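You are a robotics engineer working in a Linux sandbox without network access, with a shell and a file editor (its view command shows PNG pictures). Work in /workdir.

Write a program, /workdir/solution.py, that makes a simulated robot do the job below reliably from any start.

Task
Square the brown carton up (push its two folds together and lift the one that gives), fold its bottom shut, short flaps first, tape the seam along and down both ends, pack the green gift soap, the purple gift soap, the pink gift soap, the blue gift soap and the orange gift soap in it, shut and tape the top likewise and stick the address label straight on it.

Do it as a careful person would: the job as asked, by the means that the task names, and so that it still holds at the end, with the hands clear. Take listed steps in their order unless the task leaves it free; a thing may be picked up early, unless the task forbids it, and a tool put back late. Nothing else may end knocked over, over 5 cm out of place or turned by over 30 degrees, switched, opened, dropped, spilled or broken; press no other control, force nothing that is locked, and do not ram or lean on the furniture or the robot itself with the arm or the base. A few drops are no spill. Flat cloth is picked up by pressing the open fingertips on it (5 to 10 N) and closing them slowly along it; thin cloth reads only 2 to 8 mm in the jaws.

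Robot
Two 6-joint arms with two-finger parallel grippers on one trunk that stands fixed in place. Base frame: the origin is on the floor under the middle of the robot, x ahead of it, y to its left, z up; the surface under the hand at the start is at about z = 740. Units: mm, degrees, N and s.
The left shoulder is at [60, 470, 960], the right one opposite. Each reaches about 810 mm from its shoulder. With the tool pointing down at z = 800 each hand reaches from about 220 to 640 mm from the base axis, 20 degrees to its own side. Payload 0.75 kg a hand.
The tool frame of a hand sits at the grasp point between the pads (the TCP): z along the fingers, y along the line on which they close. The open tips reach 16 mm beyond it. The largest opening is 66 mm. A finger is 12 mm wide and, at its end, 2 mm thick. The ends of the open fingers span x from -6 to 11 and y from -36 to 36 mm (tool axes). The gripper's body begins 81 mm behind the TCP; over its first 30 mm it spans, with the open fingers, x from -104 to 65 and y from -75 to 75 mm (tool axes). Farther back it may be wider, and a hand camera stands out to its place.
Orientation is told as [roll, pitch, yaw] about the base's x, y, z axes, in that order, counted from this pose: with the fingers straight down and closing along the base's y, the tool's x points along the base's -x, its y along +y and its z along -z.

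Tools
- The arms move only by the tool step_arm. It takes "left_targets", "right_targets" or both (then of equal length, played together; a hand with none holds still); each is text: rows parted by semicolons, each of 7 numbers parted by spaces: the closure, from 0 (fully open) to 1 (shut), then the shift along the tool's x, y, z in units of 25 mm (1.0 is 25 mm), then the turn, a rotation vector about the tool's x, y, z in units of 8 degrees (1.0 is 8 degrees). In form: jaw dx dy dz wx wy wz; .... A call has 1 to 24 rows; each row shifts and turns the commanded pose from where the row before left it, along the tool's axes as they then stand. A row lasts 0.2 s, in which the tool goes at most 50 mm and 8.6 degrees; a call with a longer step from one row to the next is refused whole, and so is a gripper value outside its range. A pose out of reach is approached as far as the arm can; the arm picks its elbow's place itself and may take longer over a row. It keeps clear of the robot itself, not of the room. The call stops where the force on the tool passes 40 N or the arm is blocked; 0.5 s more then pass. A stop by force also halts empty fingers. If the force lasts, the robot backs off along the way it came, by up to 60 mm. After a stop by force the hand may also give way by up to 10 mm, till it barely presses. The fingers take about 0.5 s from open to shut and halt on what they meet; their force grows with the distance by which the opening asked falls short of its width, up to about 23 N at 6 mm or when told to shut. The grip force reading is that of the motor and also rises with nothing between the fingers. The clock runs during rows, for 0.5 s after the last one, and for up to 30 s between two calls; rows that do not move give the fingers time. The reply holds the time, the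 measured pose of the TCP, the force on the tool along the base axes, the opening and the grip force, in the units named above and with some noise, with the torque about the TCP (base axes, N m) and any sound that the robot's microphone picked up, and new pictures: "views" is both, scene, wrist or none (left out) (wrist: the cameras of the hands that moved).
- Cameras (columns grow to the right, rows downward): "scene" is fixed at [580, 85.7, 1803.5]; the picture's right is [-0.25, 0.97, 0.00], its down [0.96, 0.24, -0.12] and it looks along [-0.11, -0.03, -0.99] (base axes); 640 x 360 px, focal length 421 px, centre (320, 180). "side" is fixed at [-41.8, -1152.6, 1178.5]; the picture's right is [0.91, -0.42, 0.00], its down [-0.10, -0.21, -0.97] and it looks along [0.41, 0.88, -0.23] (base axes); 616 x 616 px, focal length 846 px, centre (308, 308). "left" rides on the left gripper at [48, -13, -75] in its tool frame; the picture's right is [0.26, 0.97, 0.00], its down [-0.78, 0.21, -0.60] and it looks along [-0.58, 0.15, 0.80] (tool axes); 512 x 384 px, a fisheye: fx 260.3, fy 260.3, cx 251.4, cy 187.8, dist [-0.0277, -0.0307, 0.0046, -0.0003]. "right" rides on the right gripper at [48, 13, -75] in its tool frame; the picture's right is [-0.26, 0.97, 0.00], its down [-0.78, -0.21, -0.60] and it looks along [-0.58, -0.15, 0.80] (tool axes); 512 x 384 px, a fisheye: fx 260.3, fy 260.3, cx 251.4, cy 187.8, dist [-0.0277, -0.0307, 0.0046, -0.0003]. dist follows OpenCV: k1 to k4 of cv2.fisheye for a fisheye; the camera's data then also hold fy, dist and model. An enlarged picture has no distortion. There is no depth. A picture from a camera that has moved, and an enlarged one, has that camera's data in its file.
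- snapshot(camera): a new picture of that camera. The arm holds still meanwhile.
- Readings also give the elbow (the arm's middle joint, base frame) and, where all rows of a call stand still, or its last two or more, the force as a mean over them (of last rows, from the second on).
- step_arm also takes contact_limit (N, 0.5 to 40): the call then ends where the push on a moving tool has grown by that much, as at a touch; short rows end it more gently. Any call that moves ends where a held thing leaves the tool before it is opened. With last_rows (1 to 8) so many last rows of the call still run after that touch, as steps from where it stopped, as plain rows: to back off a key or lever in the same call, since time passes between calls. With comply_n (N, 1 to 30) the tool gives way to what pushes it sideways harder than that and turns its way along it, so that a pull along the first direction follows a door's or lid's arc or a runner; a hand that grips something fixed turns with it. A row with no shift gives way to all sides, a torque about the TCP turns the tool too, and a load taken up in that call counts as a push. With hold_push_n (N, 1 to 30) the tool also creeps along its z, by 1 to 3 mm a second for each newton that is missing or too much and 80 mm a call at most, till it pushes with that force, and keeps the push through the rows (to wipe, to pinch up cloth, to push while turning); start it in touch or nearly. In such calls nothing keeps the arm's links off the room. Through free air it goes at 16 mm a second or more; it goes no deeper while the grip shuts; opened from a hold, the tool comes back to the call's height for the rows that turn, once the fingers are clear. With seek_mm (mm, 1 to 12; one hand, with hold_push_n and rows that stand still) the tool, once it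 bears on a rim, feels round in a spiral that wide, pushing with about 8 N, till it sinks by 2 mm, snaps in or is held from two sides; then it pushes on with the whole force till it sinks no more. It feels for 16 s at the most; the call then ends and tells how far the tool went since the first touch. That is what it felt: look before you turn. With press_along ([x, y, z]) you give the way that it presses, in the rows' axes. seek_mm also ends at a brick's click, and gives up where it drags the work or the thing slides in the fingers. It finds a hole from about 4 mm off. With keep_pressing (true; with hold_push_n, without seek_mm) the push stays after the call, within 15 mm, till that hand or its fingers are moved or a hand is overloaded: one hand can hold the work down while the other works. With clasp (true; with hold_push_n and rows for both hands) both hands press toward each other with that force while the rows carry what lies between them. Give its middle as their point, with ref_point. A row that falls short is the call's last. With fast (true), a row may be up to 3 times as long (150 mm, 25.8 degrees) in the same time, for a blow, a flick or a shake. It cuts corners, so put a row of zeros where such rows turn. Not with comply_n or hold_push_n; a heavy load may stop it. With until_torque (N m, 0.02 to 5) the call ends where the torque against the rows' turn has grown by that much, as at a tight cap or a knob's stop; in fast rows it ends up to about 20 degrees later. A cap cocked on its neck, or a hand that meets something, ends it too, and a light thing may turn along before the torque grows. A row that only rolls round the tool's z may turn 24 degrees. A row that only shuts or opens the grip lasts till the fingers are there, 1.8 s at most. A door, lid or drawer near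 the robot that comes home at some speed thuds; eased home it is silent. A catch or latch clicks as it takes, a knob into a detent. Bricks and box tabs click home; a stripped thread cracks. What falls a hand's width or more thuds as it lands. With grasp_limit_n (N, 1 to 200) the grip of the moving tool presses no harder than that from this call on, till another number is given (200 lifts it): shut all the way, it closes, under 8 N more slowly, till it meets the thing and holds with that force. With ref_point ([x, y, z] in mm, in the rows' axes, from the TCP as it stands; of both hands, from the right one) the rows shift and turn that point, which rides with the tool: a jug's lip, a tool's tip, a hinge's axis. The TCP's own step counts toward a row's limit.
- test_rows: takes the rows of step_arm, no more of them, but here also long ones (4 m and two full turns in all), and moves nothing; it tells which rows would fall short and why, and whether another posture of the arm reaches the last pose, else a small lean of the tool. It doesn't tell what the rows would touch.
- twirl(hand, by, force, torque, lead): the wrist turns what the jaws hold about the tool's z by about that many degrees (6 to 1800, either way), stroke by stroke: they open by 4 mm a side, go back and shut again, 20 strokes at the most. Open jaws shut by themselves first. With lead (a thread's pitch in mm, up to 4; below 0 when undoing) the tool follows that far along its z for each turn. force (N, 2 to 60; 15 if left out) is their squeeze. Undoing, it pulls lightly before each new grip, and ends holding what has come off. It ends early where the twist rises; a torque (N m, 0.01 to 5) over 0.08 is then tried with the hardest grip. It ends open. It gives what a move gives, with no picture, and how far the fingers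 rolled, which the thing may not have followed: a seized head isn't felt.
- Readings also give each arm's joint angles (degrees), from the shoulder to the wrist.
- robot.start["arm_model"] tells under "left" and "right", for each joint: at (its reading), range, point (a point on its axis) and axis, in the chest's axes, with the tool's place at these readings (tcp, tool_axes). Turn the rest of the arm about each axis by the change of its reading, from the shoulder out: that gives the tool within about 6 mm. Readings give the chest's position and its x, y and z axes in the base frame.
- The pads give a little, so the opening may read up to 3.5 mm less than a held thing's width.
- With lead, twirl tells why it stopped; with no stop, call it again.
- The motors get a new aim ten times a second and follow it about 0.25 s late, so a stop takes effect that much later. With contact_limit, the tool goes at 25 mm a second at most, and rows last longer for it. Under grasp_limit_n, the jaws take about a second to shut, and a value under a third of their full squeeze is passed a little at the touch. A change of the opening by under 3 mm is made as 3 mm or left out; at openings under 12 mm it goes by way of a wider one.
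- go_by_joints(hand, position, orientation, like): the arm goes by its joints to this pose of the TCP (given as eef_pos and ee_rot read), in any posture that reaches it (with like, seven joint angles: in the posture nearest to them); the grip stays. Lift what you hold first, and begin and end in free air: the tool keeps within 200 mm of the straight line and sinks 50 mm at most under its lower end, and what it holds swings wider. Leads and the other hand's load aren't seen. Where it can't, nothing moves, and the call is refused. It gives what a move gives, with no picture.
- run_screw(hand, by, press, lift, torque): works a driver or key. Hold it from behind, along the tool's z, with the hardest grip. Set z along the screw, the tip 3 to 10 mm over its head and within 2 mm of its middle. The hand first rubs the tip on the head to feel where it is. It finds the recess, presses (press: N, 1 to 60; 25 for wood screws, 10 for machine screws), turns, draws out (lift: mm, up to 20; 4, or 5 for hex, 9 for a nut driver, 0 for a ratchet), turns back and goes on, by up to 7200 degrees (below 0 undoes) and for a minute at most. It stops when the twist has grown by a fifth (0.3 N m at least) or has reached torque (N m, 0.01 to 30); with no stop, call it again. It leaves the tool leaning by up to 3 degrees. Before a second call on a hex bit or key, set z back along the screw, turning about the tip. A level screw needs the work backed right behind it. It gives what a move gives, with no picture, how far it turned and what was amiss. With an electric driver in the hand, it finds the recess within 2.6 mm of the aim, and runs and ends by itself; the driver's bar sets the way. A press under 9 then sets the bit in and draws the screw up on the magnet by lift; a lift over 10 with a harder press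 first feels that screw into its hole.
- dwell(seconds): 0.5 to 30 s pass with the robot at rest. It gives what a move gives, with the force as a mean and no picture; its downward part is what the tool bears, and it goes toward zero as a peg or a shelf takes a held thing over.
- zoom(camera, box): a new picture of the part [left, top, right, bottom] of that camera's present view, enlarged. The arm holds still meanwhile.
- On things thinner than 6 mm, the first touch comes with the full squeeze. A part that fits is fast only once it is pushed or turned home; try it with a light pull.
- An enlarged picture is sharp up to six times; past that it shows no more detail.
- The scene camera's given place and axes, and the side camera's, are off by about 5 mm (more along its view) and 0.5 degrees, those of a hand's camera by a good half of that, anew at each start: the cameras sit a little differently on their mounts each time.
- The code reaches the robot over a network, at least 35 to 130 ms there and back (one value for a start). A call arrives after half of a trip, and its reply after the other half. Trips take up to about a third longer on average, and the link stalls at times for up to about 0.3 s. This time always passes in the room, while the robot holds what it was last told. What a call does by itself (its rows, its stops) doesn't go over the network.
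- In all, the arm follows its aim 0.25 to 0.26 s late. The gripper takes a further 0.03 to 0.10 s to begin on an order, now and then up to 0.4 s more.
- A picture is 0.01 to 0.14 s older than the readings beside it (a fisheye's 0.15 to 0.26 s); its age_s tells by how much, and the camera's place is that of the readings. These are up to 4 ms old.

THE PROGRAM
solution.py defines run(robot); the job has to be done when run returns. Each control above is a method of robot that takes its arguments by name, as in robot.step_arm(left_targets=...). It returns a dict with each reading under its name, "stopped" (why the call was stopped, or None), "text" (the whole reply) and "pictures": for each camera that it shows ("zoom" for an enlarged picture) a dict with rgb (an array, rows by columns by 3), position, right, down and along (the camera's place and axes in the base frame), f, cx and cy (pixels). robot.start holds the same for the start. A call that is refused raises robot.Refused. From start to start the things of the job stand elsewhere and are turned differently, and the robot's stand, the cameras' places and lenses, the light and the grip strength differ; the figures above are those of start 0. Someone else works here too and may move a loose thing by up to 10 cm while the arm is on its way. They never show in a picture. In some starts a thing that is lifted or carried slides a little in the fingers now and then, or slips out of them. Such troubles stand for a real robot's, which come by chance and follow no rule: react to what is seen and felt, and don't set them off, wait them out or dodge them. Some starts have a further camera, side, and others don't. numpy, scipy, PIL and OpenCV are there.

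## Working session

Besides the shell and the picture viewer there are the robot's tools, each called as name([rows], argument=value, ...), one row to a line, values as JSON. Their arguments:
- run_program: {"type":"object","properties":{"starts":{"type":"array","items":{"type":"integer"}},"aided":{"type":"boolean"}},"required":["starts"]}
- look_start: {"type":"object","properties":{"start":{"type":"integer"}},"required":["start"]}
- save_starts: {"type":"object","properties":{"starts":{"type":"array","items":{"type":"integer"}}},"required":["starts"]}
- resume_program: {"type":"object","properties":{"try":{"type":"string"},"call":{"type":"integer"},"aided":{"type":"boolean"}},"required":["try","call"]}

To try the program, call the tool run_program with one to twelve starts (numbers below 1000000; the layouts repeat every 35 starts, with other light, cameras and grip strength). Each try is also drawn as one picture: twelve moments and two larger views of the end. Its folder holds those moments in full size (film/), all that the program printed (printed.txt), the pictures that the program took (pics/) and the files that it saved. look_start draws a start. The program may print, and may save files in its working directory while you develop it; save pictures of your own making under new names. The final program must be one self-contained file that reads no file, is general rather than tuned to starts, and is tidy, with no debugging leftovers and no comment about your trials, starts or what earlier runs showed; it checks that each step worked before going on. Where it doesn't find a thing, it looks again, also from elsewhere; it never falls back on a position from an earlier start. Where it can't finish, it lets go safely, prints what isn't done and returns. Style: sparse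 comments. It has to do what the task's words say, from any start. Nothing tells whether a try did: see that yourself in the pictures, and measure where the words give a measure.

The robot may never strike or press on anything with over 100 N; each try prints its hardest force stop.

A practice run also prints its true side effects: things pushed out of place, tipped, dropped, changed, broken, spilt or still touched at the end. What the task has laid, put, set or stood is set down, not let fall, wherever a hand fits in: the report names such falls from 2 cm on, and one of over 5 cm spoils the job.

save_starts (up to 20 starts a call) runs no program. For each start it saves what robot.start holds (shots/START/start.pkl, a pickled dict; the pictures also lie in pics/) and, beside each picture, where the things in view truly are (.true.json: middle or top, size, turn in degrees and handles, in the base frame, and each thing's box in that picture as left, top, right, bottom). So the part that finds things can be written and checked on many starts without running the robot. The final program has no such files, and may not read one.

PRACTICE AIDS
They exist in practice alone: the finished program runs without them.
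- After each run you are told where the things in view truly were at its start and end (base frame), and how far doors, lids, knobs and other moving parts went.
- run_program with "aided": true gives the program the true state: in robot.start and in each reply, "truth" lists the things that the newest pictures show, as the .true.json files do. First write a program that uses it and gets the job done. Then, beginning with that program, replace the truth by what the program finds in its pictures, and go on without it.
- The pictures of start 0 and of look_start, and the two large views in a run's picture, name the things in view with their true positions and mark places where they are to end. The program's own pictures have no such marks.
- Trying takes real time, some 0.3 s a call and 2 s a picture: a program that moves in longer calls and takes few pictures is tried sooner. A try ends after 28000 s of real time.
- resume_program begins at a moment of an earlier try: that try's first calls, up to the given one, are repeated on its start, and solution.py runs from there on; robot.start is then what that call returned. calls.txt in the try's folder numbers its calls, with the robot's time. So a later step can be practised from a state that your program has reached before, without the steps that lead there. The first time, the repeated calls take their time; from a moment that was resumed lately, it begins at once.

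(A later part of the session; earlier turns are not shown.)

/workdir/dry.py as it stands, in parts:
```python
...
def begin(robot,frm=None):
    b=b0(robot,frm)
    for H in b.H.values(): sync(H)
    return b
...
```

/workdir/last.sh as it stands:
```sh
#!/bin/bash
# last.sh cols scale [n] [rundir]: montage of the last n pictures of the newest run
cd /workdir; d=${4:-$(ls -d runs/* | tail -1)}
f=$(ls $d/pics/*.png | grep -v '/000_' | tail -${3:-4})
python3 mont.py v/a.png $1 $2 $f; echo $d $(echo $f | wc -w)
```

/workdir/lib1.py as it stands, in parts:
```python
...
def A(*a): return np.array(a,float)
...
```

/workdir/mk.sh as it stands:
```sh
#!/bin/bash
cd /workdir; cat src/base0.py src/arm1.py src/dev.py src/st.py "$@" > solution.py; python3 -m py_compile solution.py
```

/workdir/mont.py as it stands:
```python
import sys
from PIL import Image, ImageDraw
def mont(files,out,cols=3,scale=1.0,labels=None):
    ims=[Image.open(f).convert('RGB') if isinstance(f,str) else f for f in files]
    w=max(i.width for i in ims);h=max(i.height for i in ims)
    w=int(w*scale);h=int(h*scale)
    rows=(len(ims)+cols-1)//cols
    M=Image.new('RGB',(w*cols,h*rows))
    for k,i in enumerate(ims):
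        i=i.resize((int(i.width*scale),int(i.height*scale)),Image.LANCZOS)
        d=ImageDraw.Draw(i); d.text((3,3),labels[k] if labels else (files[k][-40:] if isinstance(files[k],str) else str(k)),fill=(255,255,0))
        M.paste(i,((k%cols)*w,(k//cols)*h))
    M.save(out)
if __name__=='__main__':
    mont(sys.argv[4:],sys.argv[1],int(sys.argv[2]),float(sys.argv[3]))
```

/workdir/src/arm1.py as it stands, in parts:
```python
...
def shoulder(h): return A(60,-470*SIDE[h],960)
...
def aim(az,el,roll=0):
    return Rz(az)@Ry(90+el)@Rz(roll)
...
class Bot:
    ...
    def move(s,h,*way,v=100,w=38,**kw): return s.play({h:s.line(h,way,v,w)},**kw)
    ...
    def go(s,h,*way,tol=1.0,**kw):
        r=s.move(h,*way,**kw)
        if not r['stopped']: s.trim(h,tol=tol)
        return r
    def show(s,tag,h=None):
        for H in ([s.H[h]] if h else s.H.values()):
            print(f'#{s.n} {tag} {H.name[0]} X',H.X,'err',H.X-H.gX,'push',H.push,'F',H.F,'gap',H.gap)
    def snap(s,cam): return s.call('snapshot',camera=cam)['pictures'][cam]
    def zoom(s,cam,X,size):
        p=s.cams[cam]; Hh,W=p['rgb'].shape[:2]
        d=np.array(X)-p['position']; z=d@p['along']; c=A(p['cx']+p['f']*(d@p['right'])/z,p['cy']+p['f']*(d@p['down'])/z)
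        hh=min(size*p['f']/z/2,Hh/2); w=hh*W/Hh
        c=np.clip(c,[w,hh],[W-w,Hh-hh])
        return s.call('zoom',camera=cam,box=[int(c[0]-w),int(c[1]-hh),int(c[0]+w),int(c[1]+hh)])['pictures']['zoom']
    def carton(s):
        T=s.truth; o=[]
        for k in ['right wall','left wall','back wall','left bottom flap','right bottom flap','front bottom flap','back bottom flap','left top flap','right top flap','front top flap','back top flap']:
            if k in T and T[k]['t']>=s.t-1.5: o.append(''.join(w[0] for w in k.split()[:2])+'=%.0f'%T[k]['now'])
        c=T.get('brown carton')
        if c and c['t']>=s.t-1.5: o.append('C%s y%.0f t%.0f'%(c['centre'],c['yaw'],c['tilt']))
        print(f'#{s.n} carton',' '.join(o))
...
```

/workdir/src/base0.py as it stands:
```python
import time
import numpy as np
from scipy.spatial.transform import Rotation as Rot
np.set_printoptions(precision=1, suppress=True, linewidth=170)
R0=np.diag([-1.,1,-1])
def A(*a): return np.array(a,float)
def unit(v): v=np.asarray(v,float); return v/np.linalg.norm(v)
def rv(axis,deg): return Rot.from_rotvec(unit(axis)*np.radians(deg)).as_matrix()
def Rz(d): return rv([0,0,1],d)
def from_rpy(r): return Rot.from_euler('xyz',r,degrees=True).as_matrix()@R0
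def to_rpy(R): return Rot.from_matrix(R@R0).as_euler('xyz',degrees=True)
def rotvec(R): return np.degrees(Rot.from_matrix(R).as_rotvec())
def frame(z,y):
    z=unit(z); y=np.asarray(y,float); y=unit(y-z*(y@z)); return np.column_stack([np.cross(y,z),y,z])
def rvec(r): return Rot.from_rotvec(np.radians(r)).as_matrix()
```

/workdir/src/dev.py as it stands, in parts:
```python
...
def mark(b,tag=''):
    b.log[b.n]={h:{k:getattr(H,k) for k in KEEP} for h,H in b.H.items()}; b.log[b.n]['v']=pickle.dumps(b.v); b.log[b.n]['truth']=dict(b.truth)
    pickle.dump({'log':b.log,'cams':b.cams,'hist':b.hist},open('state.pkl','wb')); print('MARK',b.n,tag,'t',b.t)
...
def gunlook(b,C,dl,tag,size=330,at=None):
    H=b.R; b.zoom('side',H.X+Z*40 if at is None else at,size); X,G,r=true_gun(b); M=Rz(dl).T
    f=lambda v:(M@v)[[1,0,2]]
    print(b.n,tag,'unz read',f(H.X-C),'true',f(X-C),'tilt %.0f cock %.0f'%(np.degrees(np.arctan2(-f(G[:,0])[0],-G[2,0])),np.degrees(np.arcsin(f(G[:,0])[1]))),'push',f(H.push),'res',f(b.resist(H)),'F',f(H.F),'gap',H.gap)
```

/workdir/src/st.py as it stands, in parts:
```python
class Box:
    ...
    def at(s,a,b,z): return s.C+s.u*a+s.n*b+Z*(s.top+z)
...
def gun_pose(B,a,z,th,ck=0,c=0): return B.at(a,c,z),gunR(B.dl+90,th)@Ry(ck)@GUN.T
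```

View /workdir/start0/pics/000_scene.png

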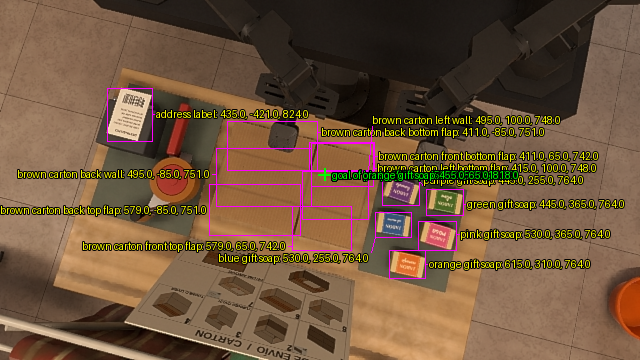

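View /workdir/start0/pics/000_side.png

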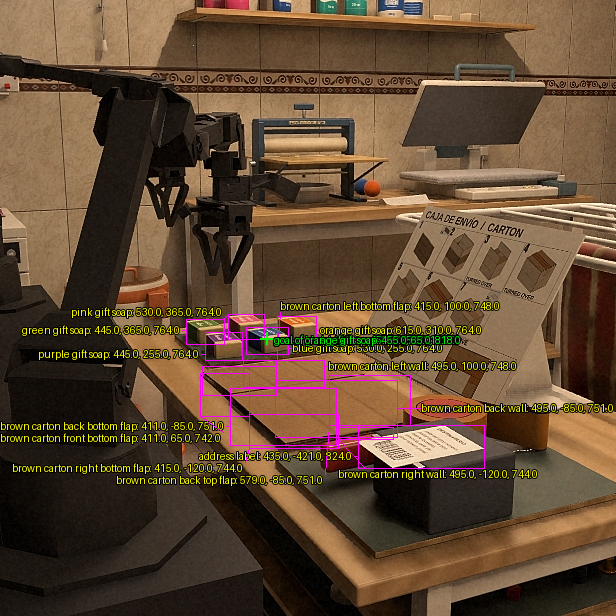

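```bash
cd /workdir && cat > src/e2.py <<'E'
def wd(H): return np.linalg.norm(H.p-199.7*H.R[:,2]-shoulder(H.name))
def run(robot):
    b=begin(robot,('065_start20',270)); H=b.R; B=Box(*b.v['B']); u,n=B.u,B.n; ck=12
    d=A(0,0,-16)-u*5+n*2
    def look(tag,size=300,cam=False):
        gunlook(b,B.at(0,0,0),B.dl,tag,size); print('   wd %.0f'%wd(H),H.q)
        if cam: b.snap('right')
    def P(a,z,th,F=O): X,R=gun_pose(B,a,z,th,ck); return X-d,R,None,F
    b.go('right',P(-145,-30,-35),P(-145,-52,-45)); look('near',cam=True)
    b.move('right',P(-128,-52,-45,u*4),v=20); look('wall'); mark(b)
    for z in (-35,-20,-8): b.move('right',P(-126,z,-45,u*4),v=20); print(b.n,z)
    look('-8')
    b.move('right',P(-124,6,-42,u*4),P(-116,16,-36,u*3),P(-104,16,-30,u*2),v=20); look('edge',cam=True); mark(b)
    d=A(0,0,-10)-u*3+n*2
    b.move('right',P(-98,12,-28,-Z*5),v=20); look('top')
    b.move('right',P(-40,12,-12,-Z*7),v=30); look('top')
    b.move('right',P(35,12,0,-Z*7),v=30); look('top',400,True); b.zoom('scene',B.at(0,0,0),250); b.carton(); mark(b)
E
./mk.sh src/e2.py && python3 dry.py; rm -f v/a.png
```

```text
   wd 571 [  1.2  46.3  50.5  61.5  84.5 -40.9]
   wd 558 [  2.3  42.5  57.4  62.   82.1 -43.2]
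274 -35
275 -20
276 -8
   wd 568 [  2.4  40.8  52.2  61.3  85.3 -36.9]
   wd 539 [  8.7  23.6  65.6  52.2  75.7 -39.9]
   wd 529 [  9.9  21.4  69.7  51.3  72.7 -41.9]
   wd 476 [ 25.3   3.3  87.7  36.6  55.  -36.9]
   wd 449 [ 47.4  -5.7  95.8   8.3  43.5 -11.4]
dry ok
```

resume_program(try="065_start20", call=270, aided=true)

```text
start 20: the program ran to its end; ended at 381 s after 22 calls; force stops 0; side effects: tape gun is still touched; parcel front bottom is still touched; picture: runs/069_start20/film.png
truly, at the start (base frame, mm): brown carton middle [478.0, 74.0, 742.0], turned -85.0 degrees; green gift soap middle [615.0, 306.0, 764.0], turned 100.0 degrees; brown carton inside top [438.0, 70.0, 818.0], turned -85.0 degrees; purple gift soap middle [602.0, 415.0, 764.0], turned 93.0 degrees; pink gift soap middle [531.0, 296.0, 764.0], turned 95.0 degrees; blue gift soap middle [517.0, 405.0, 764.0], turned 102.0 degrees; orange gift soap middle [440.0, 340.0, 764.0], turned 99.0 degrees; address label middle [372.0, -438.0, 824.0], turned -89.0 degrees; brown carton back bottom flap middle [408.0, -83.0, 751.0], turned to 0.0 degrees (shut 90.0, open 0.0); brown carton right bottom flap middle [415.0, -118.0, 744.0], turned to -0.0 degrees (shut 90.0, open 0.0); brown carton front bottom flap middle [394.0, 66.0, 742.0], turned to 0.0 degrees (shut 90.0, open 0.0); brown carton back wall middle [491.0, -76.0, 751.0], turned to 178.0 degrees (shut 90.0, open 0.0); brown carton left bottom flap middle [395.0, 101.0, 748.0], turned to 0.0 degrees (shut 90.0, open 0.0); brown carton right wall middle [495.0, -111.0, 744.0], turned to 2.0 degrees (shut 90.0, open 0.0); soap board middle [524.0, 351.0, 744.0], turned 97.0 degrees; brown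 carton left wall middle [474.0, 109.0, 748.0], turned to 2.0 degrees (shut 90.0, open 0.0)
truly, at the end (base frame, mm): brown carton middle [442.0, -16.0, 861.0], turned 146.0 degrees; green gift soap middle [615.0, 306.0, 764.0], turned 100.0 degrees; brown carton inside top [399.0, -80.0, 901.0], turned 146.0 degrees; purple gift soap middle [602.0, 415.0, 764.0], turned 93.0 degrees; pink gift soap middle [531.0, 296.0, 764.0], turned 95.0 degrees; blue gift soap middle [517.0, 405.0, 764.0], turned 102.0 degrees; orange gift soap middle [440.0, 340.0, 764.0], turned 99.0 degrees; address label middle [371.0, -439.0, 824.0], turned -89.0 degrees; brown carton right bottom flap middle [334.0, -38.0, 903.0], turned to 90.0 degrees (shut 90.0, open 0.0); brown carton right wall middle [303.0, -16.0, 861.0], turned to 87.6 degrees (shut 90.0, open 0.0); red tape gun middle [390.0, -110.0, 1064.0], turned 47.0 degrees; brown carton front bottom flap middle [420.0, -47.0, 907.0], turned to 90.3 degrees (shut 90.0, open 0.0); brown carton back bottom flap middle [373.0, -108.0, 907.0], turned to 90.3 degrees (shut 90.0, open 0.0); brown carton right top flap middle [303.0, -16.0, 781.0], turned to -0.0 degrees (shut 90.0, open 0.0); brown carton back wall middle [352.0, -140.0, 861.0], turned to 92.4 degrees (shut 90.0, open 0.0); brown carton left bottom flap middle [459.0, -118.0, 900.0], turned to 94.3 degrees (shut 90.0, open 0.0)
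truly, parts that move: brown carton back bottom flap turns from 90 (shut) to 0 (open) degrees: 0 at the start, 0 to 90.3 on the way, 90.3 at the end; brown carton right bottom flap turns from 90 (shut) to 0 (open) degrees: -0 at the start, -0 to 90 on the way, 90 at the end; brown carton front bottom flap turns from 90 (shut) to 0 (open) degrees: 0 at the start, 0 to 90.3 on the way, 90.3 at the end; brown carton back wall turns from 90 (shut) to 0 (open) degrees: 178 at the start, 91.5 to 178 on the way, 92.4 at the end; brown carton left bottom flap turns from 90 (shut) to 0 (open) degrees: 0 at the start, 0 to 94.3 on the way, 94.3 at the end; brown carton right wall turns from 90 (shut) to 0 (open) degrees: 2 at the start, 2 to 88.5 on the way, 87.6 at the end; brown carton left wall turns from 90 (shut) to 0 (open) degrees: 2 at the start, 2 to 2 on the way, 2 at the end; brown carton right top flap turns from 90 (shut) to 0 (open) degrees: -0 at the start, -0 to -0 on the way, -0 at the end
274 near unz read [-140.6   -0.9  -35.3] true [-139.7    0.7  -45.8] tilt -42 cock 12 push [0. 0. 0.] res [-0.   0.5 -0.6] F [-10.2   6.6  -6. ] gap 21.7
   wd 572 [  1.2  46.6  50.1  61.8  84.6 -40.7]
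277 wall unz read [-123.6   -0.6  -35. ] true [-126.9    0.8  -51.5] tilt -40 cock 12 push [4. 0. 0.] res [ 1.3 -2.3  0.6] F [-23.7  13.3  -5.3] gap 22.0
   wd 558 [  2.1  43.   57.1  62.9  82.4 -44.3]
MARK 277  t 366.1
278 -35
279 -20
NOTE 280 heard: rip
280 -8
281 -8 unz read [-120.5   -1.2    8.1] true [-126.9    3.2  -10.5] tilt -38 cock 13 push [4. 0. 0.] res [ 2.  -5.   1.8] F [ -9.2   3.8 -10.3] gap 22.1
   wd 567 [  2.3  40.8  52.6  62.4  85.4 -39. ]
NOTE 282 heard: rip
283 edge unz read [-84.1   2.5  33.7] true [-92.6   2.   17. ] tilt -26 cock 11 push [2. 0. 0.] res [-2.1 -0.8  0.6] F [-16.7  13.7  -1. ] gap 21.8
   wd 538 [  9.6  23.9  66.   53.4  75.9 -39.3]
MARK 284  t 373.6
NOTE 285 heard: rip
286 top unz read [-94.2  -4.2  23.7] true [-91.3  -4.9  16. ] tilt -26 cock 11 push [-0.  0. -5.] res [-3.1  6.4 -1.4] F [-10.1  10.2   8.3] gap 21.8
   wd 529 [ 10.4  20.7  69.6  49.6  72.5 -39.2]
NOTE 287 heard: rip
288 top unz read [-42.8  -6.8  22.6] true [-41.1   3.5  18.4] tilt -9 cock 13 push [ 0.  0. -7.] res [-1.1  3.7  0.7] F [-5.2  7.8  8.6] gap 21.8
   wd 476 [ 25.4   2.5  87.9  34.6  54.8 -35.6]
NOTE 289 heard: rip, rip
290 top unz read [35.4 -6.5 20.6] true [34.8  1.3 17.4] tilt 2 cock 13 push [ 0.  0. -7.] res [0.1 0.7 1. ] F [-1.5  9.9  5.2] gap 21.8
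   wd 447 [ 47.4  -6.   96.1   7.5  43.9 -10.7]
#292 carton rw=88 bw=92 lb=94 rb=90 fb=90 bb=90 rt=-0 C[442.0, -16.0, 861.0] y146 t90
MARK 292  t 381.1
```

```bash
cd /workdir && ./last.sh 4 0.62 11
```

```text
runs/069_start20 11
```

View /workdir/v/a.png

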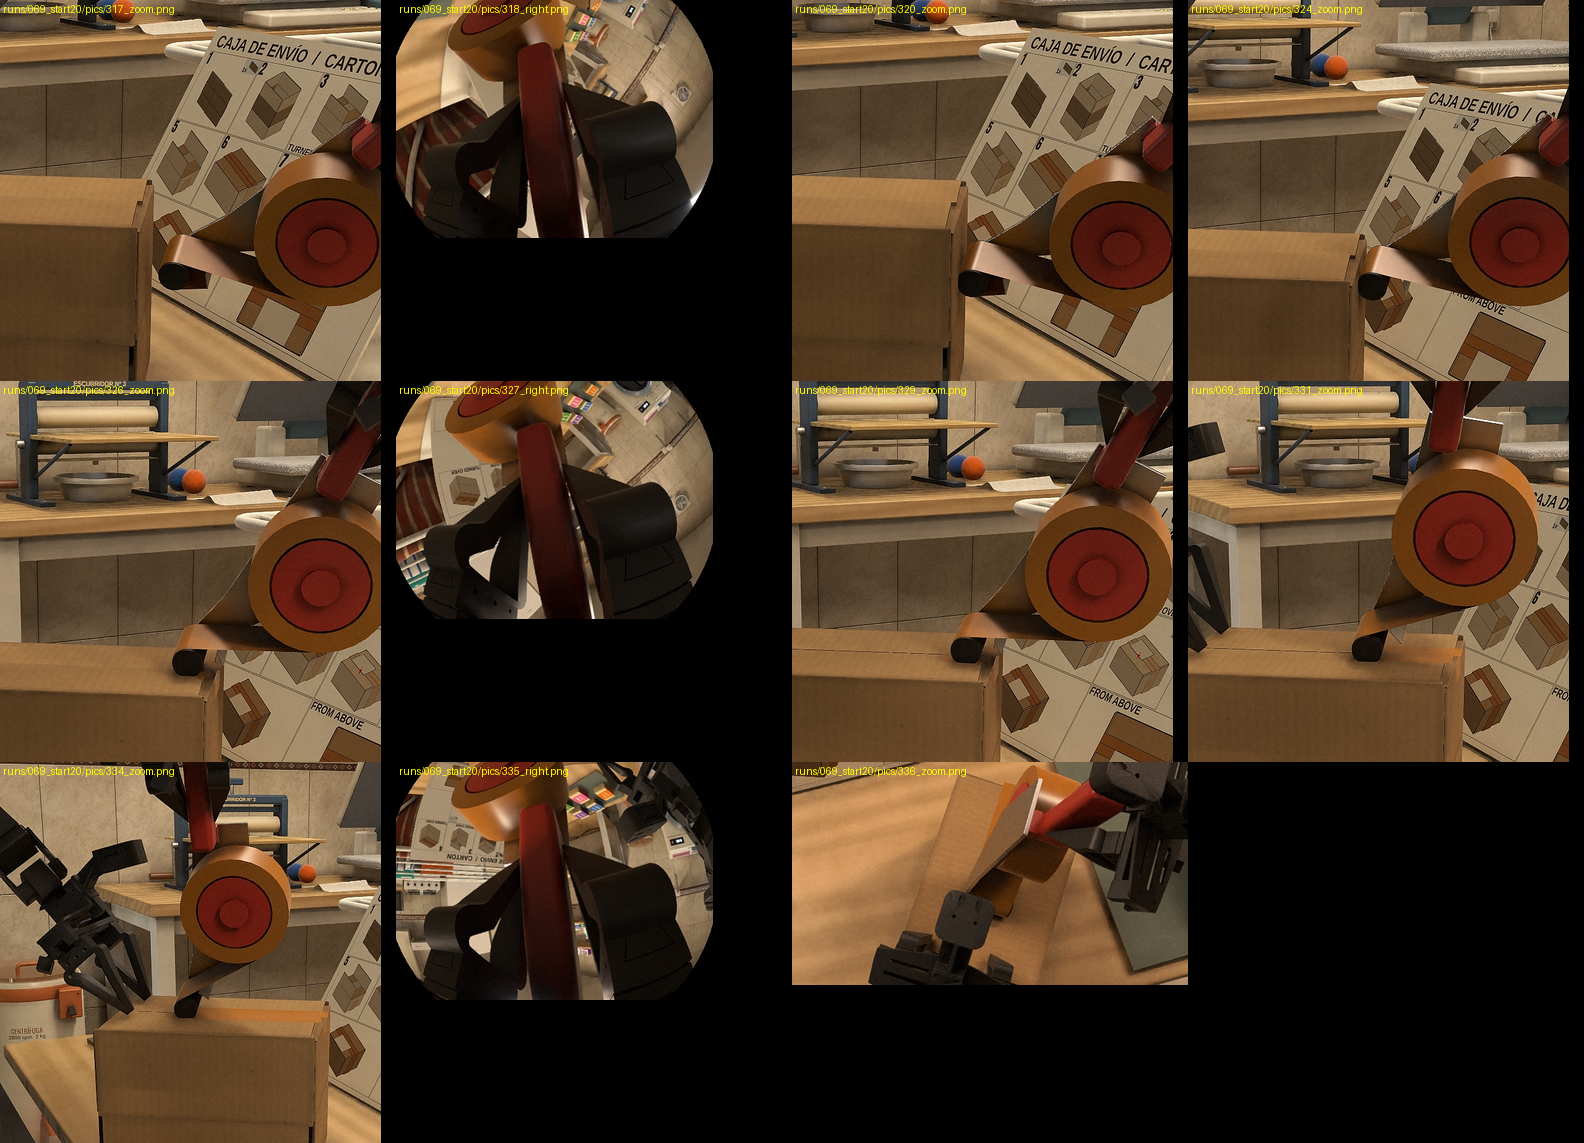

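```bash
cd /workdir
cat > src/e2.py <<'E'
def wd(H): return np.linalg.norm(H.p-199.7*H.R[:,2]-shoulder(H.name))
def run(robot):
    b=begin(robot,('069_start20',292)); H=b.R; L=b.L; B=Box(*b.v['B']); u,n=B.u,B.n; ck=12
    d=A(0,0,-10)-u*3+n*2
    def look(tag,size=300,cam=False):
        gunlook(b,B.at(0,0,0),B.dl,tag,size); print('   wd %.0f'%wd(H),H.q)
        if cam: b.snap('left')
    def P(a,z,th,F=O): X,R=gun_pose(B,a,z,th,ck); return X-d,R,None,F
    b.move('left',(L.gX,None,None,O)); b.move('left',(B.at(105,20,35),))
    R=aim(B.dl+215,48); b.go('left',(B.at(70,70,35),R,1),(B.at(10,58,20),)); b.move('left',(B.at(10,58,0),None,None,-Z*14),v=30); b.show('hold','left'); look('moved',400,True); b.carton(); mark(b)
    b.move('right',P(100,12,25,-Z*7),v=30); look('top')
    d=A(0,0,-14)+u*3+n*2
    b.move('right',P(116,11,35,-Z*5),P(123,3,45,-Z*2-u*3),P(125,-10,52,-u*4),v=20); look('edge'); mark(b)
    b.move('right',P(125,-30,55,-u*4),v=20); look('wall')
    b.move('right',P(125,-50,55,-u*4),v=20); look('wall',cam=True); mark(b); b.carton()
E
./mk.sh src/e2.py && python3 dry.py; rm -f v/a.png
```

```text
  !line 149/185 left margin 36 q6 22 step 25 [ 44.2  34.   72.7  39.6  48.5 -65.8] [422.2 -15.8 940.9]
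   wd 449 [ 47.4  -5.7  95.8   8.3  43.5 -11.4]
   wd 463 [ 81.8   1.1  91.6 -44.6  56.4  30.7]
   wd 487 [ 98.9  20.8  84.5 -67.9  74.8  39.8]
   wd 483 [100.   24.3  85.6 -70.4  75.4  42.8]
   wd 477 [100.   25.7  87.4 -71.2  74.4  46. ]
dry ok
```

resume_program(try="069_start20", call=292, aided=true)

```text
start 20: the program ran to its end; ended at 401 s after 17 calls; force stops 0; side effects: tape gun is still touched; parcel front bottom is still touched; picture: runs/070_start20/film.png
truly, at the start (base frame, mm): brown carton middle [478.0, 74.0, 742.0], turned -85.0 degrees; green gift soap middle [615.0, 306.0, 764.0], turned 100.0 degrees; brown carton inside top [438.0, 70.0, 818.0], turned -85.0 degrees; purple gift soap middle [602.0, 415.0, 764.0], turned 93.0 degrees; pink gift soap middle [531.0, 296.0, 764.0], turned 95.0 degrees; blue gift soap middle [517.0, 405.0, 764.0], turned 102.0 degrees; orange gift soap middle [440.0, 340.0, 764.0], turned 99.0 degrees; address label middle [372.0, -438.0, 824.0], turned -89.0 degrees; brown carton back bottom flap middle [408.0, -83.0, 751.0], turned to 0.0 degrees (shut 90.0, open 0.0); brown carton right bottom flap middle [415.0, -118.0, 744.0], turned to -0.0 degrees (shut 90.0, open 0.0); brown carton front bottom flap middle [394.0, 66.0, 742.0], turned to 0.0 degrees (shut 90.0, open 0.0); brown carton back wall middle [491.0, -76.0, 751.0], turned to 178.0 degrees (shut 90.0, open 0.0); brown carton left bottom flap middle [395.0, 101.0, 748.0], turned to 0.0 degrees (shut 90.0, open 0.0); brown carton right wall middle [495.0, -111.0, 744.0], turned to 2.0 degrees (shut 90.0, open 0.0); soap board middle [524.0, 351.0, 744.0], turned 97.0 degrees; brown carton left wall middle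 [474.0, 109.0, 748.0], turned to 2.0 degrees (shut 90.0, open 0.0)
truly, at the end (base frame, mm): brown carton middle [441.0, -17.0, 861.0], turned 146.0 degrees; green gift soap middle [615.0, 306.0, 764.0], turned 100.0 degrees; brown carton inside top [398.0, -81.0, 901.0], turned 146.0 degrees; purple gift soap middle [602.0, 415.0, 764.0], turned 93.0 degrees; pink gift soap middle [531.0, 296.0, 764.0], turned 95.0 degrees; blue gift soap middle [517.0, 405.0, 764.0], turned 102.0 degrees; orange gift soap middle [440.0, 340.0, 764.0], turned 99.0 degrees; address label middle [371.0, -439.0, 824.0], turned -89.0 degrees; brown carton front bottom flap middle [420.0, -49.0, 907.0], turned to 90.3 degrees (shut 90.0, open 0.0); red tape gun middle [229.0, 18.0, 1017.0], turned -18.0 degrees; brown carton right bottom flap middle [334.0, -40.0, 903.0], turned to 90.0 degrees (shut 90.0, open 0.0); brown carton back bottom flap middle [372.0, -110.0, 907.0], turned to 90.3 degrees (shut 90.0, open 0.0); brown carton left bottom flap middle [458.0, -119.0, 900.0], turned to 94.3 degrees (shut 90.0, open 0.0); brown carton right wall middle [303.0, -18.0, 861.0], turned to 87.6 degrees (shut 90.0, open 0.0); brown carton front top flap middle [441.0, -17.0, 778.0], turned to -0.7 degrees (shut 90.0, open 0.0); brown carton left wall middle [489.0, -141.0, 861.0], turned to 87.6 degrees (shut 90.0, open 0.0)
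truly, parts that move: brown carton back bottom flap turns from 90 (shut) to 0 (open) degrees: 0 at the start, 0 to 90.3 on the way, 90.3 at the end; brown carton right bottom flap turns from 90 (shut) to 0 (open) degrees: -0 at the start, -0 to 90.1 on the way, 90 at the end; brown carton front bottom flap turns from 90 (shut) to 0 (open) degrees: 0 at the start, 0 to 90.3 on the way, 90.3 at the end; brown carton back wall turns from 90 (shut) to 0 (open) degrees: 178 at the start, 91.5 to 178 on the way, 92.4 at the end; brown carton left bottom flap turns from 90 (shut) to 0 (open) degrees: 0 at the start, 0 to 94.3 on the way, 94.3 at the end; brown carton right wall turns from 90 (shut) to 0 (open) degrees: 2 at the start, 2 to 88.5 on the way, 87.6 at the end; brown carton left wall turns from 90 (shut) to 0 (open) degrees: 2 at the start, 2 to 87.6 on the way, 87.6 at the end; brown carton right top flap turns from 90 (shut) to 0 (open) degrees: -0 at the start, -0 to -0 on the way, -0 at the end
#298 hold l X [421.4 -22.  908.2] err [-0.9  4.5 -0.8] push [  0.   0. -14.] F [ 4.1 -1.1 16.9] gap 0.0
299 moved unz read [35.2 -6.9 20.9] true [33.6  0.4 17.1] tilt 2 cock 13 push [ 0.  0. -7.] res [0.1 0.8 1.1] F [-1.4  9.6  5.4] gap 21.8
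   wd 447 [ 47.4  -6.1  96.1   7.5  43.9 -10.7]
#300 carton rw=88 lw=88 lb=94 rb=90 fb=90 bb=90 ft=-0 C[441.0, -16.0, 861.0] y146 t90
MARK 300  t 391.1
NOTE 301 heard: rip, rip
302 top unz read [114.4  -9.2  14.8] true [110.6   3.6  16.4] tilt 25 cock 14 push [ 0.  0. -7.] res [1.1 2.4 5.2] F [-4.  -6.7  0.3] gap 21.8
   wd 463 [ 81.5   0.8  91.6 -41.4  56.2  29.9]
304 edge unz read [102.4   0.3   8.3] true [100.5  14.   15.3] tilt 57 cock 14 push [-4. -0.  0.] res [ 3.8 -3.2  2.6] F [-10.   -8.9  -4.6] gap 21.7
   wd 486 [ 97.4  20.9  84.8 -69.   75.3  39.9]
MARK 304  t 396.8
306 wall unz read [98.1  3.   3.9] true [96.  17.2 13.2] tilt 63 cock 15 push [-4. -0.  0.] res [ 4.1  4.1 -4.3] F [1.3 1.3 4.2] gap 21.8
   wd 482 [ 98.6  23.8  85.8 -72.5  76.3  39.9]
308 wall unz read [96.8  5.1 -9.5] true [87.  20.7 12.5] tilt 69 cock 16 push [-4. -0.  0.] res [ 3.8  7.9 -8.5] F [ 1.1 -0.   7.4] gap 22.5
   wd 477 [ 98.8  25.2  87.6 -74.   75.3  41.2]
MARK 309  t 400.2
#309 carton rw=88 lw=88 lb=94 rb=90 fb=90 bb=90 ft=-1 C[441.0, -17.0, 861.0] y146 t90
```

```bash
cd /workdir && ./last.sh 4 0.62 7
```

```text
runs/070_start20 7
```

View /workdir/v/a.png

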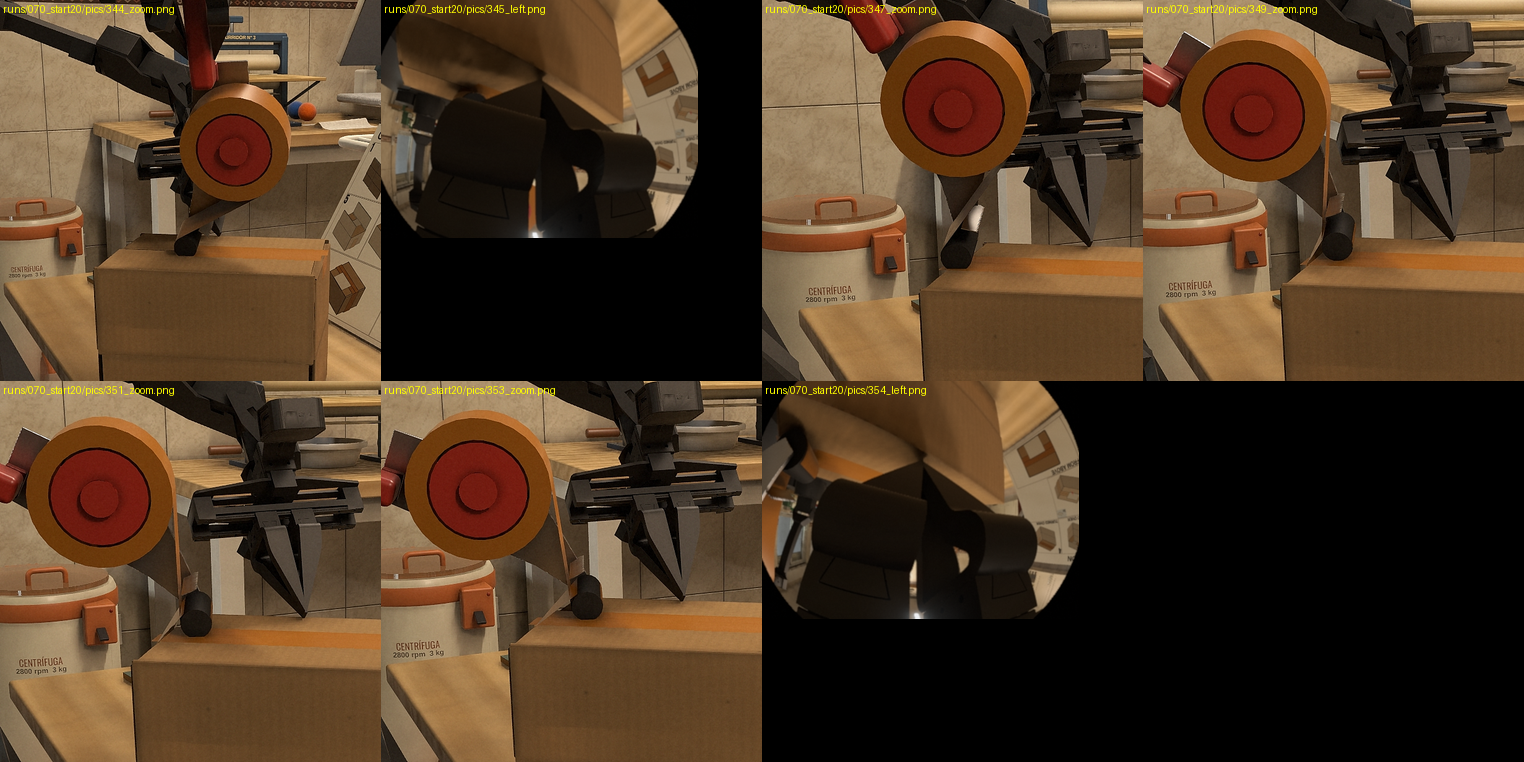

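```bash
cd /workdir && cat > src/e2.py <<'E'
def wd(H): return np.linalg.norm(H.p-199.7*H.R[:,2]-shoulder(H.name))
def run(robot):
    b=begin(robot,('070_start20',300)); H=b.R; L=b.L; B=Box(*b.v['B']); u,n=B.u,B.n; ck=12
    d=A(0,0,-10)-u*3+n*8
    def look(tag,size=300,cam=False):
        gunlook(b,B.at(0,0,0),B.dl,tag,size); print('   wd %.0f'%wd(H),H.q)
        if cam: b.snap('left')
    def P(a,z,th,F=O): X,R=gun_pose(B,a,z,th,ck); return X-d,R,None,F
    b.move('right',P(95,12,28,-Z*7),v=30)
    b.move('right',P(115,14,38,-Z*3),P(134,10,45),P(134,-8,52),v=20); look('over'); mark(b)
    b.move('right',P(125,-8,52,-u*4),v=20); look('edge'); mark(b)
    b.move('right',P(125,-30,55,-u*4),v=20); look('wall')
    b.move('right',P(125,-50,55,-u*4),v=20); look('wall'); mark(b); b.carton()
E
./mk.sh src/e2.py && python3 dry.py; rm -f v/a.png
```

```text
   wd 492 [100.8  22.1  82.8 -67.5  76.6  40.2]
   wd 486 [100.   20.9  84.7 -67.8  75.6  40.6]
   wd 482 [101.   24.5  86.  -70.3  76.1  43.8]
   wd 476 [101.   26.   87.7 -71.   75.1  46.9]
dry ok
```

resume_program(try="070_start20", call=300, aided=true)

```text
start 20: the program ran to its end; ended at 403 s after 9 calls; force stops 0; side effects: tape gun is still touched; parcel front bottom is still touched; picture: runs/071_start20/film.png
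truly, at the start (base frame, mm): brown carton middle [478.0, 74.0, 742.0], turned -85.0 degrees; green gift soap middle [615.0, 306.0, 764.0], turned 100.0 degrees; brown carton inside top [438.0, 70.0, 818.0], turned -85.0 degrees; purple gift soap middle [602.0, 415.0, 764.0], turned 93.0 degrees; pink gift soap middle [531.0, 296.0, 764.0], turned 95.0 degrees; blue gift soap middle [517.0, 405.0, 764.0], turned 102.0 degrees; orange gift soap middle [440.0, 340.0, 764.0], turned 99.0 degrees; address label middle [372.0, -438.0, 824.0], turned -89.0 degrees; brown carton back bottom flap middle [408.0, -83.0, 751.0], turned to 0.0 degrees (shut 90.0, open 0.0); brown carton right bottom flap middle [415.0, -118.0, 744.0], turned to -0.0 degrees (shut 90.0, open 0.0); brown carton front bottom flap middle [394.0, 66.0, 742.0], turned to 0.0 degrees (shut 90.0, open 0.0); brown carton back wall middle [491.0, -76.0, 751.0], turned to 178.0 degrees (shut 90.0, open 0.0); brown carton left bottom flap middle [395.0, 101.0, 748.0], turned to 0.0 degrees (shut 90.0, open 0.0); brown carton right wall middle [495.0, -111.0, 744.0], turned to 2.0 degrees (shut 90.0, open 0.0); soap board middle [524.0, 351.0, 744.0], turned 97.0 degrees; brown carton left wall middle [474.0, 109.0, 748.0], turned to 2.0 degrees (shut 90.0, open 0.0)
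truly, at the end (base frame, mm): brown carton middle [441.0, -17.0, 861.0], turned 146.0 degrees; green gift soap middle [615.0, 306.0, 764.0], turned 100.0 degrees; brown carton inside top [398.0, -81.0, 901.0], turned 146.0 degrees; purple gift soap middle [602.0, 415.0, 764.0], turned 93.0 degrees; pink gift soap middle [531.0, 296.0, 764.0], turned 95.0 degrees; blue gift soap middle [517.0, 405.0, 764.0], turned 102.0 degrees; orange gift soap middle [440.0, 340.0, 764.0], turned 99.0 degrees; address label middle [371.0, -439.0, 824.0], turned -89.0 degrees; brown carton front bottom flap middle [420.0, -49.0, 907.0], turned to 90.3 degrees (shut 90.0, open 0.0); red tape gun middle [221.0, 16.0, 1014.0], turned -18.0 degrees; brown carton right bottom flap middle [334.0, -40.0, 903.0], turned to 90.0 degrees (shut 90.0, open 0.0); brown carton back bottom flap middle [372.0, -110.0, 907.0], turned to 90.3 degrees (shut 90.0, open 0.0); brown carton left bottom flap middle [458.0, -119.0, 900.0], turned to 94.3 degrees (shut 90.0, open 0.0); brown carton right wall middle [303.0, -18.0, 861.0], turned to 87.6 degrees (shut 90.0, open 0.0); brown carton front top flap middle [441.0, -17.0, 778.0], turned to -1.0 degrees (shut 90.0, open 0.0); brown carton left wall middle [489.0, -142.0, 861.0], turned to 87.6 degrees (shut 90.0, open 0.0)
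truly, parts that move: brown carton back bottom flap turns from 90 (shut) to 0 (open) degrees: 0 at the start, 0 to 90.3 on the way, 90.3 at the end; brown carton right bottom flap turns from 90 (shut) to 0 (open) degrees: -0 at the start, -0 to 90.1 on the way, 90 at the end; brown carton front bottom flap turns from 90 (shut) to 0 (open) degrees: 0 at the start, 0 to 90.3 on the way, 90.3 at the end; brown carton back wall turns from 90 (shut) to 0 (open) degrees: 178 at the start, 92.4 to 178 on the way, 92.4 at the end; brown carton left bottom flap turns from 90 (shut) to 0 (open) degrees: 0 at the start, 0 to 94.3 on the way, 94.3 at the end; brown carton right wall turns from 90 (shut) to 0 (open) degrees: 2 at the start, 2 to 87.6 on the way, 87.6 at the end; brown carton left wall turns from 90 (shut) to 0 (open) degrees: 2 at the start, 2 to 87.6 on the way, 87.6 at the end; brown carton right top flap turns from 90 (shut) to 0 (open) degrees: -0 at the start, -0 to -0 on the way, -0 at the end
NOTE 301 heard: rip, rip
303 over unz read [137.8  -9.3  -2.5] true [136.6   6.1   4. ] tilt 54 cock 16 push [0. 0. 0.] res [ 0.1 -2.4  2.5] F [-10.2  -7.8  -5.5] gap 21.7
   wd 490 [100.6  21.9  83.3 -67.   76.2  41.1]
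MARK 303  t 397.9
305 edge unz read [106.1  -5.    8. ] true [102.9   8.7  14.3] tilt 57 cock 14 push [-4.  0.  0.] res [ 4.4 -3.   2.4] F [11.4 11.5 -4.1] gap 21.7
   wd 484 [ 98.3  20.7  85.3 -69.   76.   40.3]
MARK 305  t 399.3
307 wall unz read [102.4  -3.2   1.2] true [99.  12.3 13.1] tilt 64 cock 16 push [-4. -0.  0.] res [ 4.1  5.3 -5.8] F [-1.2 -1.   4.6] gap 21.8
   wd 481 [ 99.7  24.2  86.4 -72.7  77.1  40.3]
309 wall unz read [102.6  -2.4 -12.6] true [91.2 15.3 12.1] tilt 70 cock 16 push [-4. -0.  0.] res [ 3.8  9.2 -9.6] F [2.4 1.2 8.3] gap 23.0
   wd 476 [ 99.9  25.5  87.8 -73.7  76.4  41.8]
MARK 309  t 402.9
#309 carton rw=88 lw=88 lb=94 rb=90 fb=90 bb=90 ft=-1 C[441.0, -17.0, 861.0] y146 t90
```

```bash
cd /workdir && ./last.sh 4 0.62 4
```

```text
runs/071_start20 4
```

View /workdir/v/a.png

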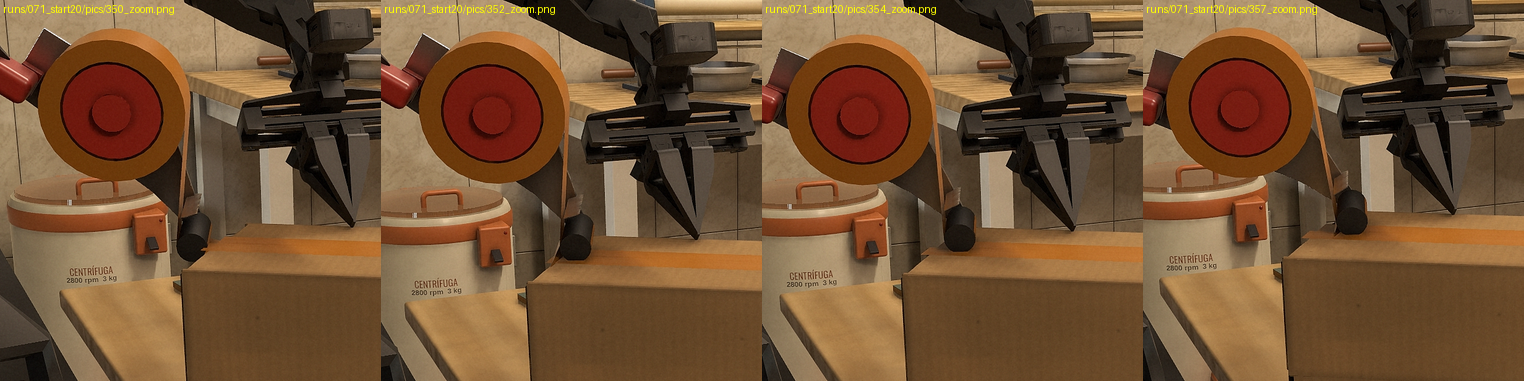

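```bash
cd /workdir && cat > src/e2.py <<'E'
def wd(H): return np.linalg.norm(H.p-199.7*H.R[:,2]-shoulder(H.name))
def run(robot):
    b=begin(robot,('071_start20',303)); H=b.R; L=b.L; B=Box(*b.v['B']); u,n=B.u,B.n; ck=12
    d=A(0,0,2)+u*0+n*14
    def look(tag,size=260,cam=False):
        gunlook(b,B.at(0,0,0),B.dl,tag,size,B.at(125,0,-10)); print('   wd %.0f'%wd(H),H.q)
        if cam: b.snap('left')
    def P(a,z,th,F=O): X,R=gun_pose(B,a,z,th,ck); return X-d,R,None,F
    b.move('right',P(134,-16,55),v=20); look('low')
    b.move('right',P(125,-16,55,-u*4),v=20); look('edge'); mark(b)
    b.move('right',P(125,-35,55,-u*4),v=20); look('wall')
    b.move('right',P(125,-55,55,-u*4),v=20); look('wall'); mark(b)
    for th in (45,35,25,15):
        r=b.move('right',P(125,-55,th,-u*4),v=20,w=15); look(th); print(r['text'][-100:].replace('\n','|') if th==45 else ''); mark(b)
E
./mk.sh src/e2.py && python3 dry.py; rm -f v/a.png
```

```text
   wd 483 [102.1  24.4  85.7 -69.9  77.2  43.8]
   wd 476 [101.3  23.3  87.6 -70.3  76.3  44.3]
   wd 471 [101.3  24.6  89.3 -71.   75.2  47.2]
   wd 466 [101.3  26.3  90.8 -71.8  74.2  50.3]
   wd 450 [ 97.5  18.   95.4 -67.2  67.   51.2]

   wd 434 [ 92.4  10.4  99.8 -61.7  58.8  50.7]

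   wd 419 [ 85.8   3.7 103.7 -54.3  49.7  47.9]

   wd 406 [ 77.6  -1.6 107.2 -43.2  40.2  41. ]

dry ok
```

resume_program(try="071_start20", call=303, aided=true)

```text
start 20: the program ran to its end; ended at 411 s after 16 calls; force stops 0; side effects: tape gun is still touched; parcel front bottom is still touched; picture: runs/072_start20/film.png
truly, at the start (base frame, mm): brown carton middle [478.0, 74.0, 742.0], turned -85.0 degrees; green gift soap middle [615.0, 306.0, 764.0], turned 100.0 degrees; brown carton inside top [438.0, 70.0, 818.0], turned -85.0 degrees; purple gift soap middle [602.0, 415.0, 764.0], turned 93.0 degrees; pink gift soap middle [531.0, 296.0, 764.0], turned 95.0 degrees; blue gift soap middle [517.0, 405.0, 764.0], turned 102.0 degrees; orange gift soap middle [440.0, 340.0, 764.0], turned 99.0 degrees; address label middle [372.0, -438.0, 824.0], turned -89.0 degrees; brown carton back bottom flap middle [408.0, -83.0, 751.0], turned to 0.0 degrees (shut 90.0, open 0.0); brown carton right bottom flap middle [415.0, -118.0, 744.0], turned to -0.0 degrees (shut 90.0, open 0.0); brown carton front bottom flap middle [394.0, 66.0, 742.0], turned to 0.0 degrees (shut 90.0, open 0.0); brown carton back wall middle [491.0, -76.0, 751.0], turned to 178.0 degrees (shut 90.0, open 0.0); brown carton left bottom flap middle [395.0, 101.0, 748.0], turned to 0.0 degrees (shut 90.0, open 0.0); brown carton right wall middle [495.0, -111.0, 744.0], turned to 2.0 degrees (shut 90.0, open 0.0); soap board middle [524.0, 351.0, 744.0], turned 97.0 degrees; brown carton left wall middle [474.0, 109.0, 748.0], turned to 2.0 degrees (shut 90.0, open 0.0)
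truly, at the end (base frame, mm): brown carton middle [444.0, -17.0, 861.0], turned 147.0 degrees; green gift soap middle [615.0, 306.0, 764.0], turned 100.0 degrees; brown carton inside top [402.0, -81.0, 901.0], turned 147.0 degrees; purple gift soap middle [602.0, 415.0, 764.0], turned 93.0 degrees; pink gift soap middle [531.0, 296.0, 764.0], turned 95.0 degrees; blue gift soap middle [517.0, 405.0, 764.0], turned 102.0 degrees; orange gift soap middle [440.0, 340.0, 764.0], turned 99.0 degrees; address label middle [371.0, -439.0, 824.0], turned -89.0 degrees; brown carton front bottom flap middle [423.0, -49.0, 907.0], turned to 90.3 degrees (shut 90.0, open 0.0); red tape gun middle [269.0, -30.0, 1012.0], turned 20.0 degrees; brown carton right bottom flap middle [337.0, -41.0, 903.0], turned to 90.0 degrees (shut 90.0, open 0.0); brown carton back bottom flap middle [376.0, -110.0, 907.0], turned to 90.3 degrees (shut 90.0, open 0.0); brown carton left bottom flap middle [463.0, -118.0, 900.0], turned to 94.3 degrees (shut 90.0, open 0.0); brown carton right wall middle [306.0, -19.0, 861.0], turned to 87.7 degrees (shut 90.0, open 0.0); brown carton front top flap middle [443.0, -17.0, 778.0], turned to 1.0 degrees (shut 90.0, open 0.0); brown carton left wall middle [494.0, -140.0, 861.0], turned to 87.7 degrees (shut 90.0, open 0.0)
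truly, parts that move: brown carton back bottom flap turns from 90 (shut) to 0 (open) degrees: 0 at the start, 0 to 90.3 on the way, 90.3 at the end; brown carton right bottom flap turns from 90 (shut) to 0 (open) degrees: -0 at the start, -0 to 90 on the way, 90 at the end; brown carton front bottom flap turns from 90 (shut) to 0 (open) degrees: 0 at the start, 0 to 90.3 on the way, 90.3 at the end; brown carton back wall turns from 90 (shut) to 0 (open) degrees: 178 at the start, 178 to 178 on the way, 178 at the end; brown carton left bottom flap turns from 90 (shut) to 0 (open) degrees: 0 at the start, 0 to 94.3 on the way, 94.3 at the end; brown carton right wall turns from 90 (shut) to 0 (open) degrees: 2 at the start, 2 to 87.7 on the way, 87.7 at the end; brown carton left wall turns from 90 (shut) to 0 (open) degrees: 2 at the start, 2 to 87.7 on the way, 87.7 at the end; brown carton front top flap turns from 90 (shut) to 0 (open) degrees: -0.1 at the start, -1 to 1 on the way, 1 at the end
305 low unz read [134.5 -14.2 -22.8] true [133.8   0.3 -16.7] tilt 57 cock 16 push [0. 0. 0.] res [ 0.  -3.   2.8] F [ 0.   0.  -1.5] gap 21.7
   wd 482 [101.9  24.5  85.9 -69.6  76.9  45. ]
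NOTE 306 heard: rip
307 edge unz read [127.5 -14.1 -19.4] true [131.4   0.  -18.7] tilt 55 cock 16 push [-4.  0.  0.] res [-1.4 -4.2  2.8] F [16.7  9.3 -6.5] gap 22.0
   wd 475 [101.6  23.1  88.1 -70.7  76.4  46.2]
MARK 307  t 401.2
309 wall unz read [124.9 -14.  -37.5] true [131.5   1.7 -39.6] tilt 54 cock 16 push [-4. -0.  0.] res [-0.7 -3.6  2.6] F [5.6 0.  0.7] gap 22.3
   wd 469 [101.4  24.4  89.9 -71.5  75.3  48.7]
311 wall unz read [124.5 -13.2 -58. ] true [132.4   3.4 -59.8] tilt 54 cock 17 push [-4. -0.  0.] res [-0.6 -4.1  3. ] F [ 4.  -2.3  0.2] gap 22.3
   wd 464 [101.4  26.1  91.5 -72.4  74.2  51.9]
MARK 311  t 404.6
NOTE 312 heard: snap
313 45 unz read [124.5 -13.  -55.2] true [132.2   2.4 -57.3] tilt 45 cock 16 push [-4. -0.  0.] res [-1.3 -3.1  1.3] F [14.8  9.1 -5.6] gap 22.3
   wd 449 [ 97.8  18.2  95.7 -68.2  67.5  52.6]
0002], [0.0, 1.0, -0.0001], [-0.0002, 0.0001, 1.0]]|heard: snap|stops so far: 1, the hardest at 45 N
MARK 313  t 406.1
315 35 unz read [128.5  -9.2 -50.6] true [138.3   5.7 -52.5] tilt 34 cock 18 push [-4. -0.  0.] res [-3.  -4.7  0. ] F [14.7 10.1 -3.3] gap 22.3
   wd 432 [ 93.3  10.  100.3 -63.9  58.9  52.6]

MARK 315  t 407.6
317 25 unz read [134.1  -6.4 -45.4] true [143.1   5.5 -46.9] tilt 24 cock 18 push [-4. -0.  0.] res [-5.  -5.  -4.3] F [12.3  8.5 -0.3] gap 22.3
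   wd 418 [ 87.4   3.1 104.  -57.2  49.7  50.3]

MARK 317  t 409.3
319 15 unz read [142.4  -4.2 -38.3] true [152.4   8.5 -38.7] tilt 13 cock 19 push [-4. -0.  0.] res [ -5.8  -2.3 -13.7] F [14.2  5.5  4.8] gap 22.3
   wd 407 [ 79.8  -2.9 107.  -46.   39.7  43.9]

MARK 319  t 410.8
```

```bash
cd /workdir && ./last.sh 4 0.62 8
```

```text
runs/072_start20 8
```

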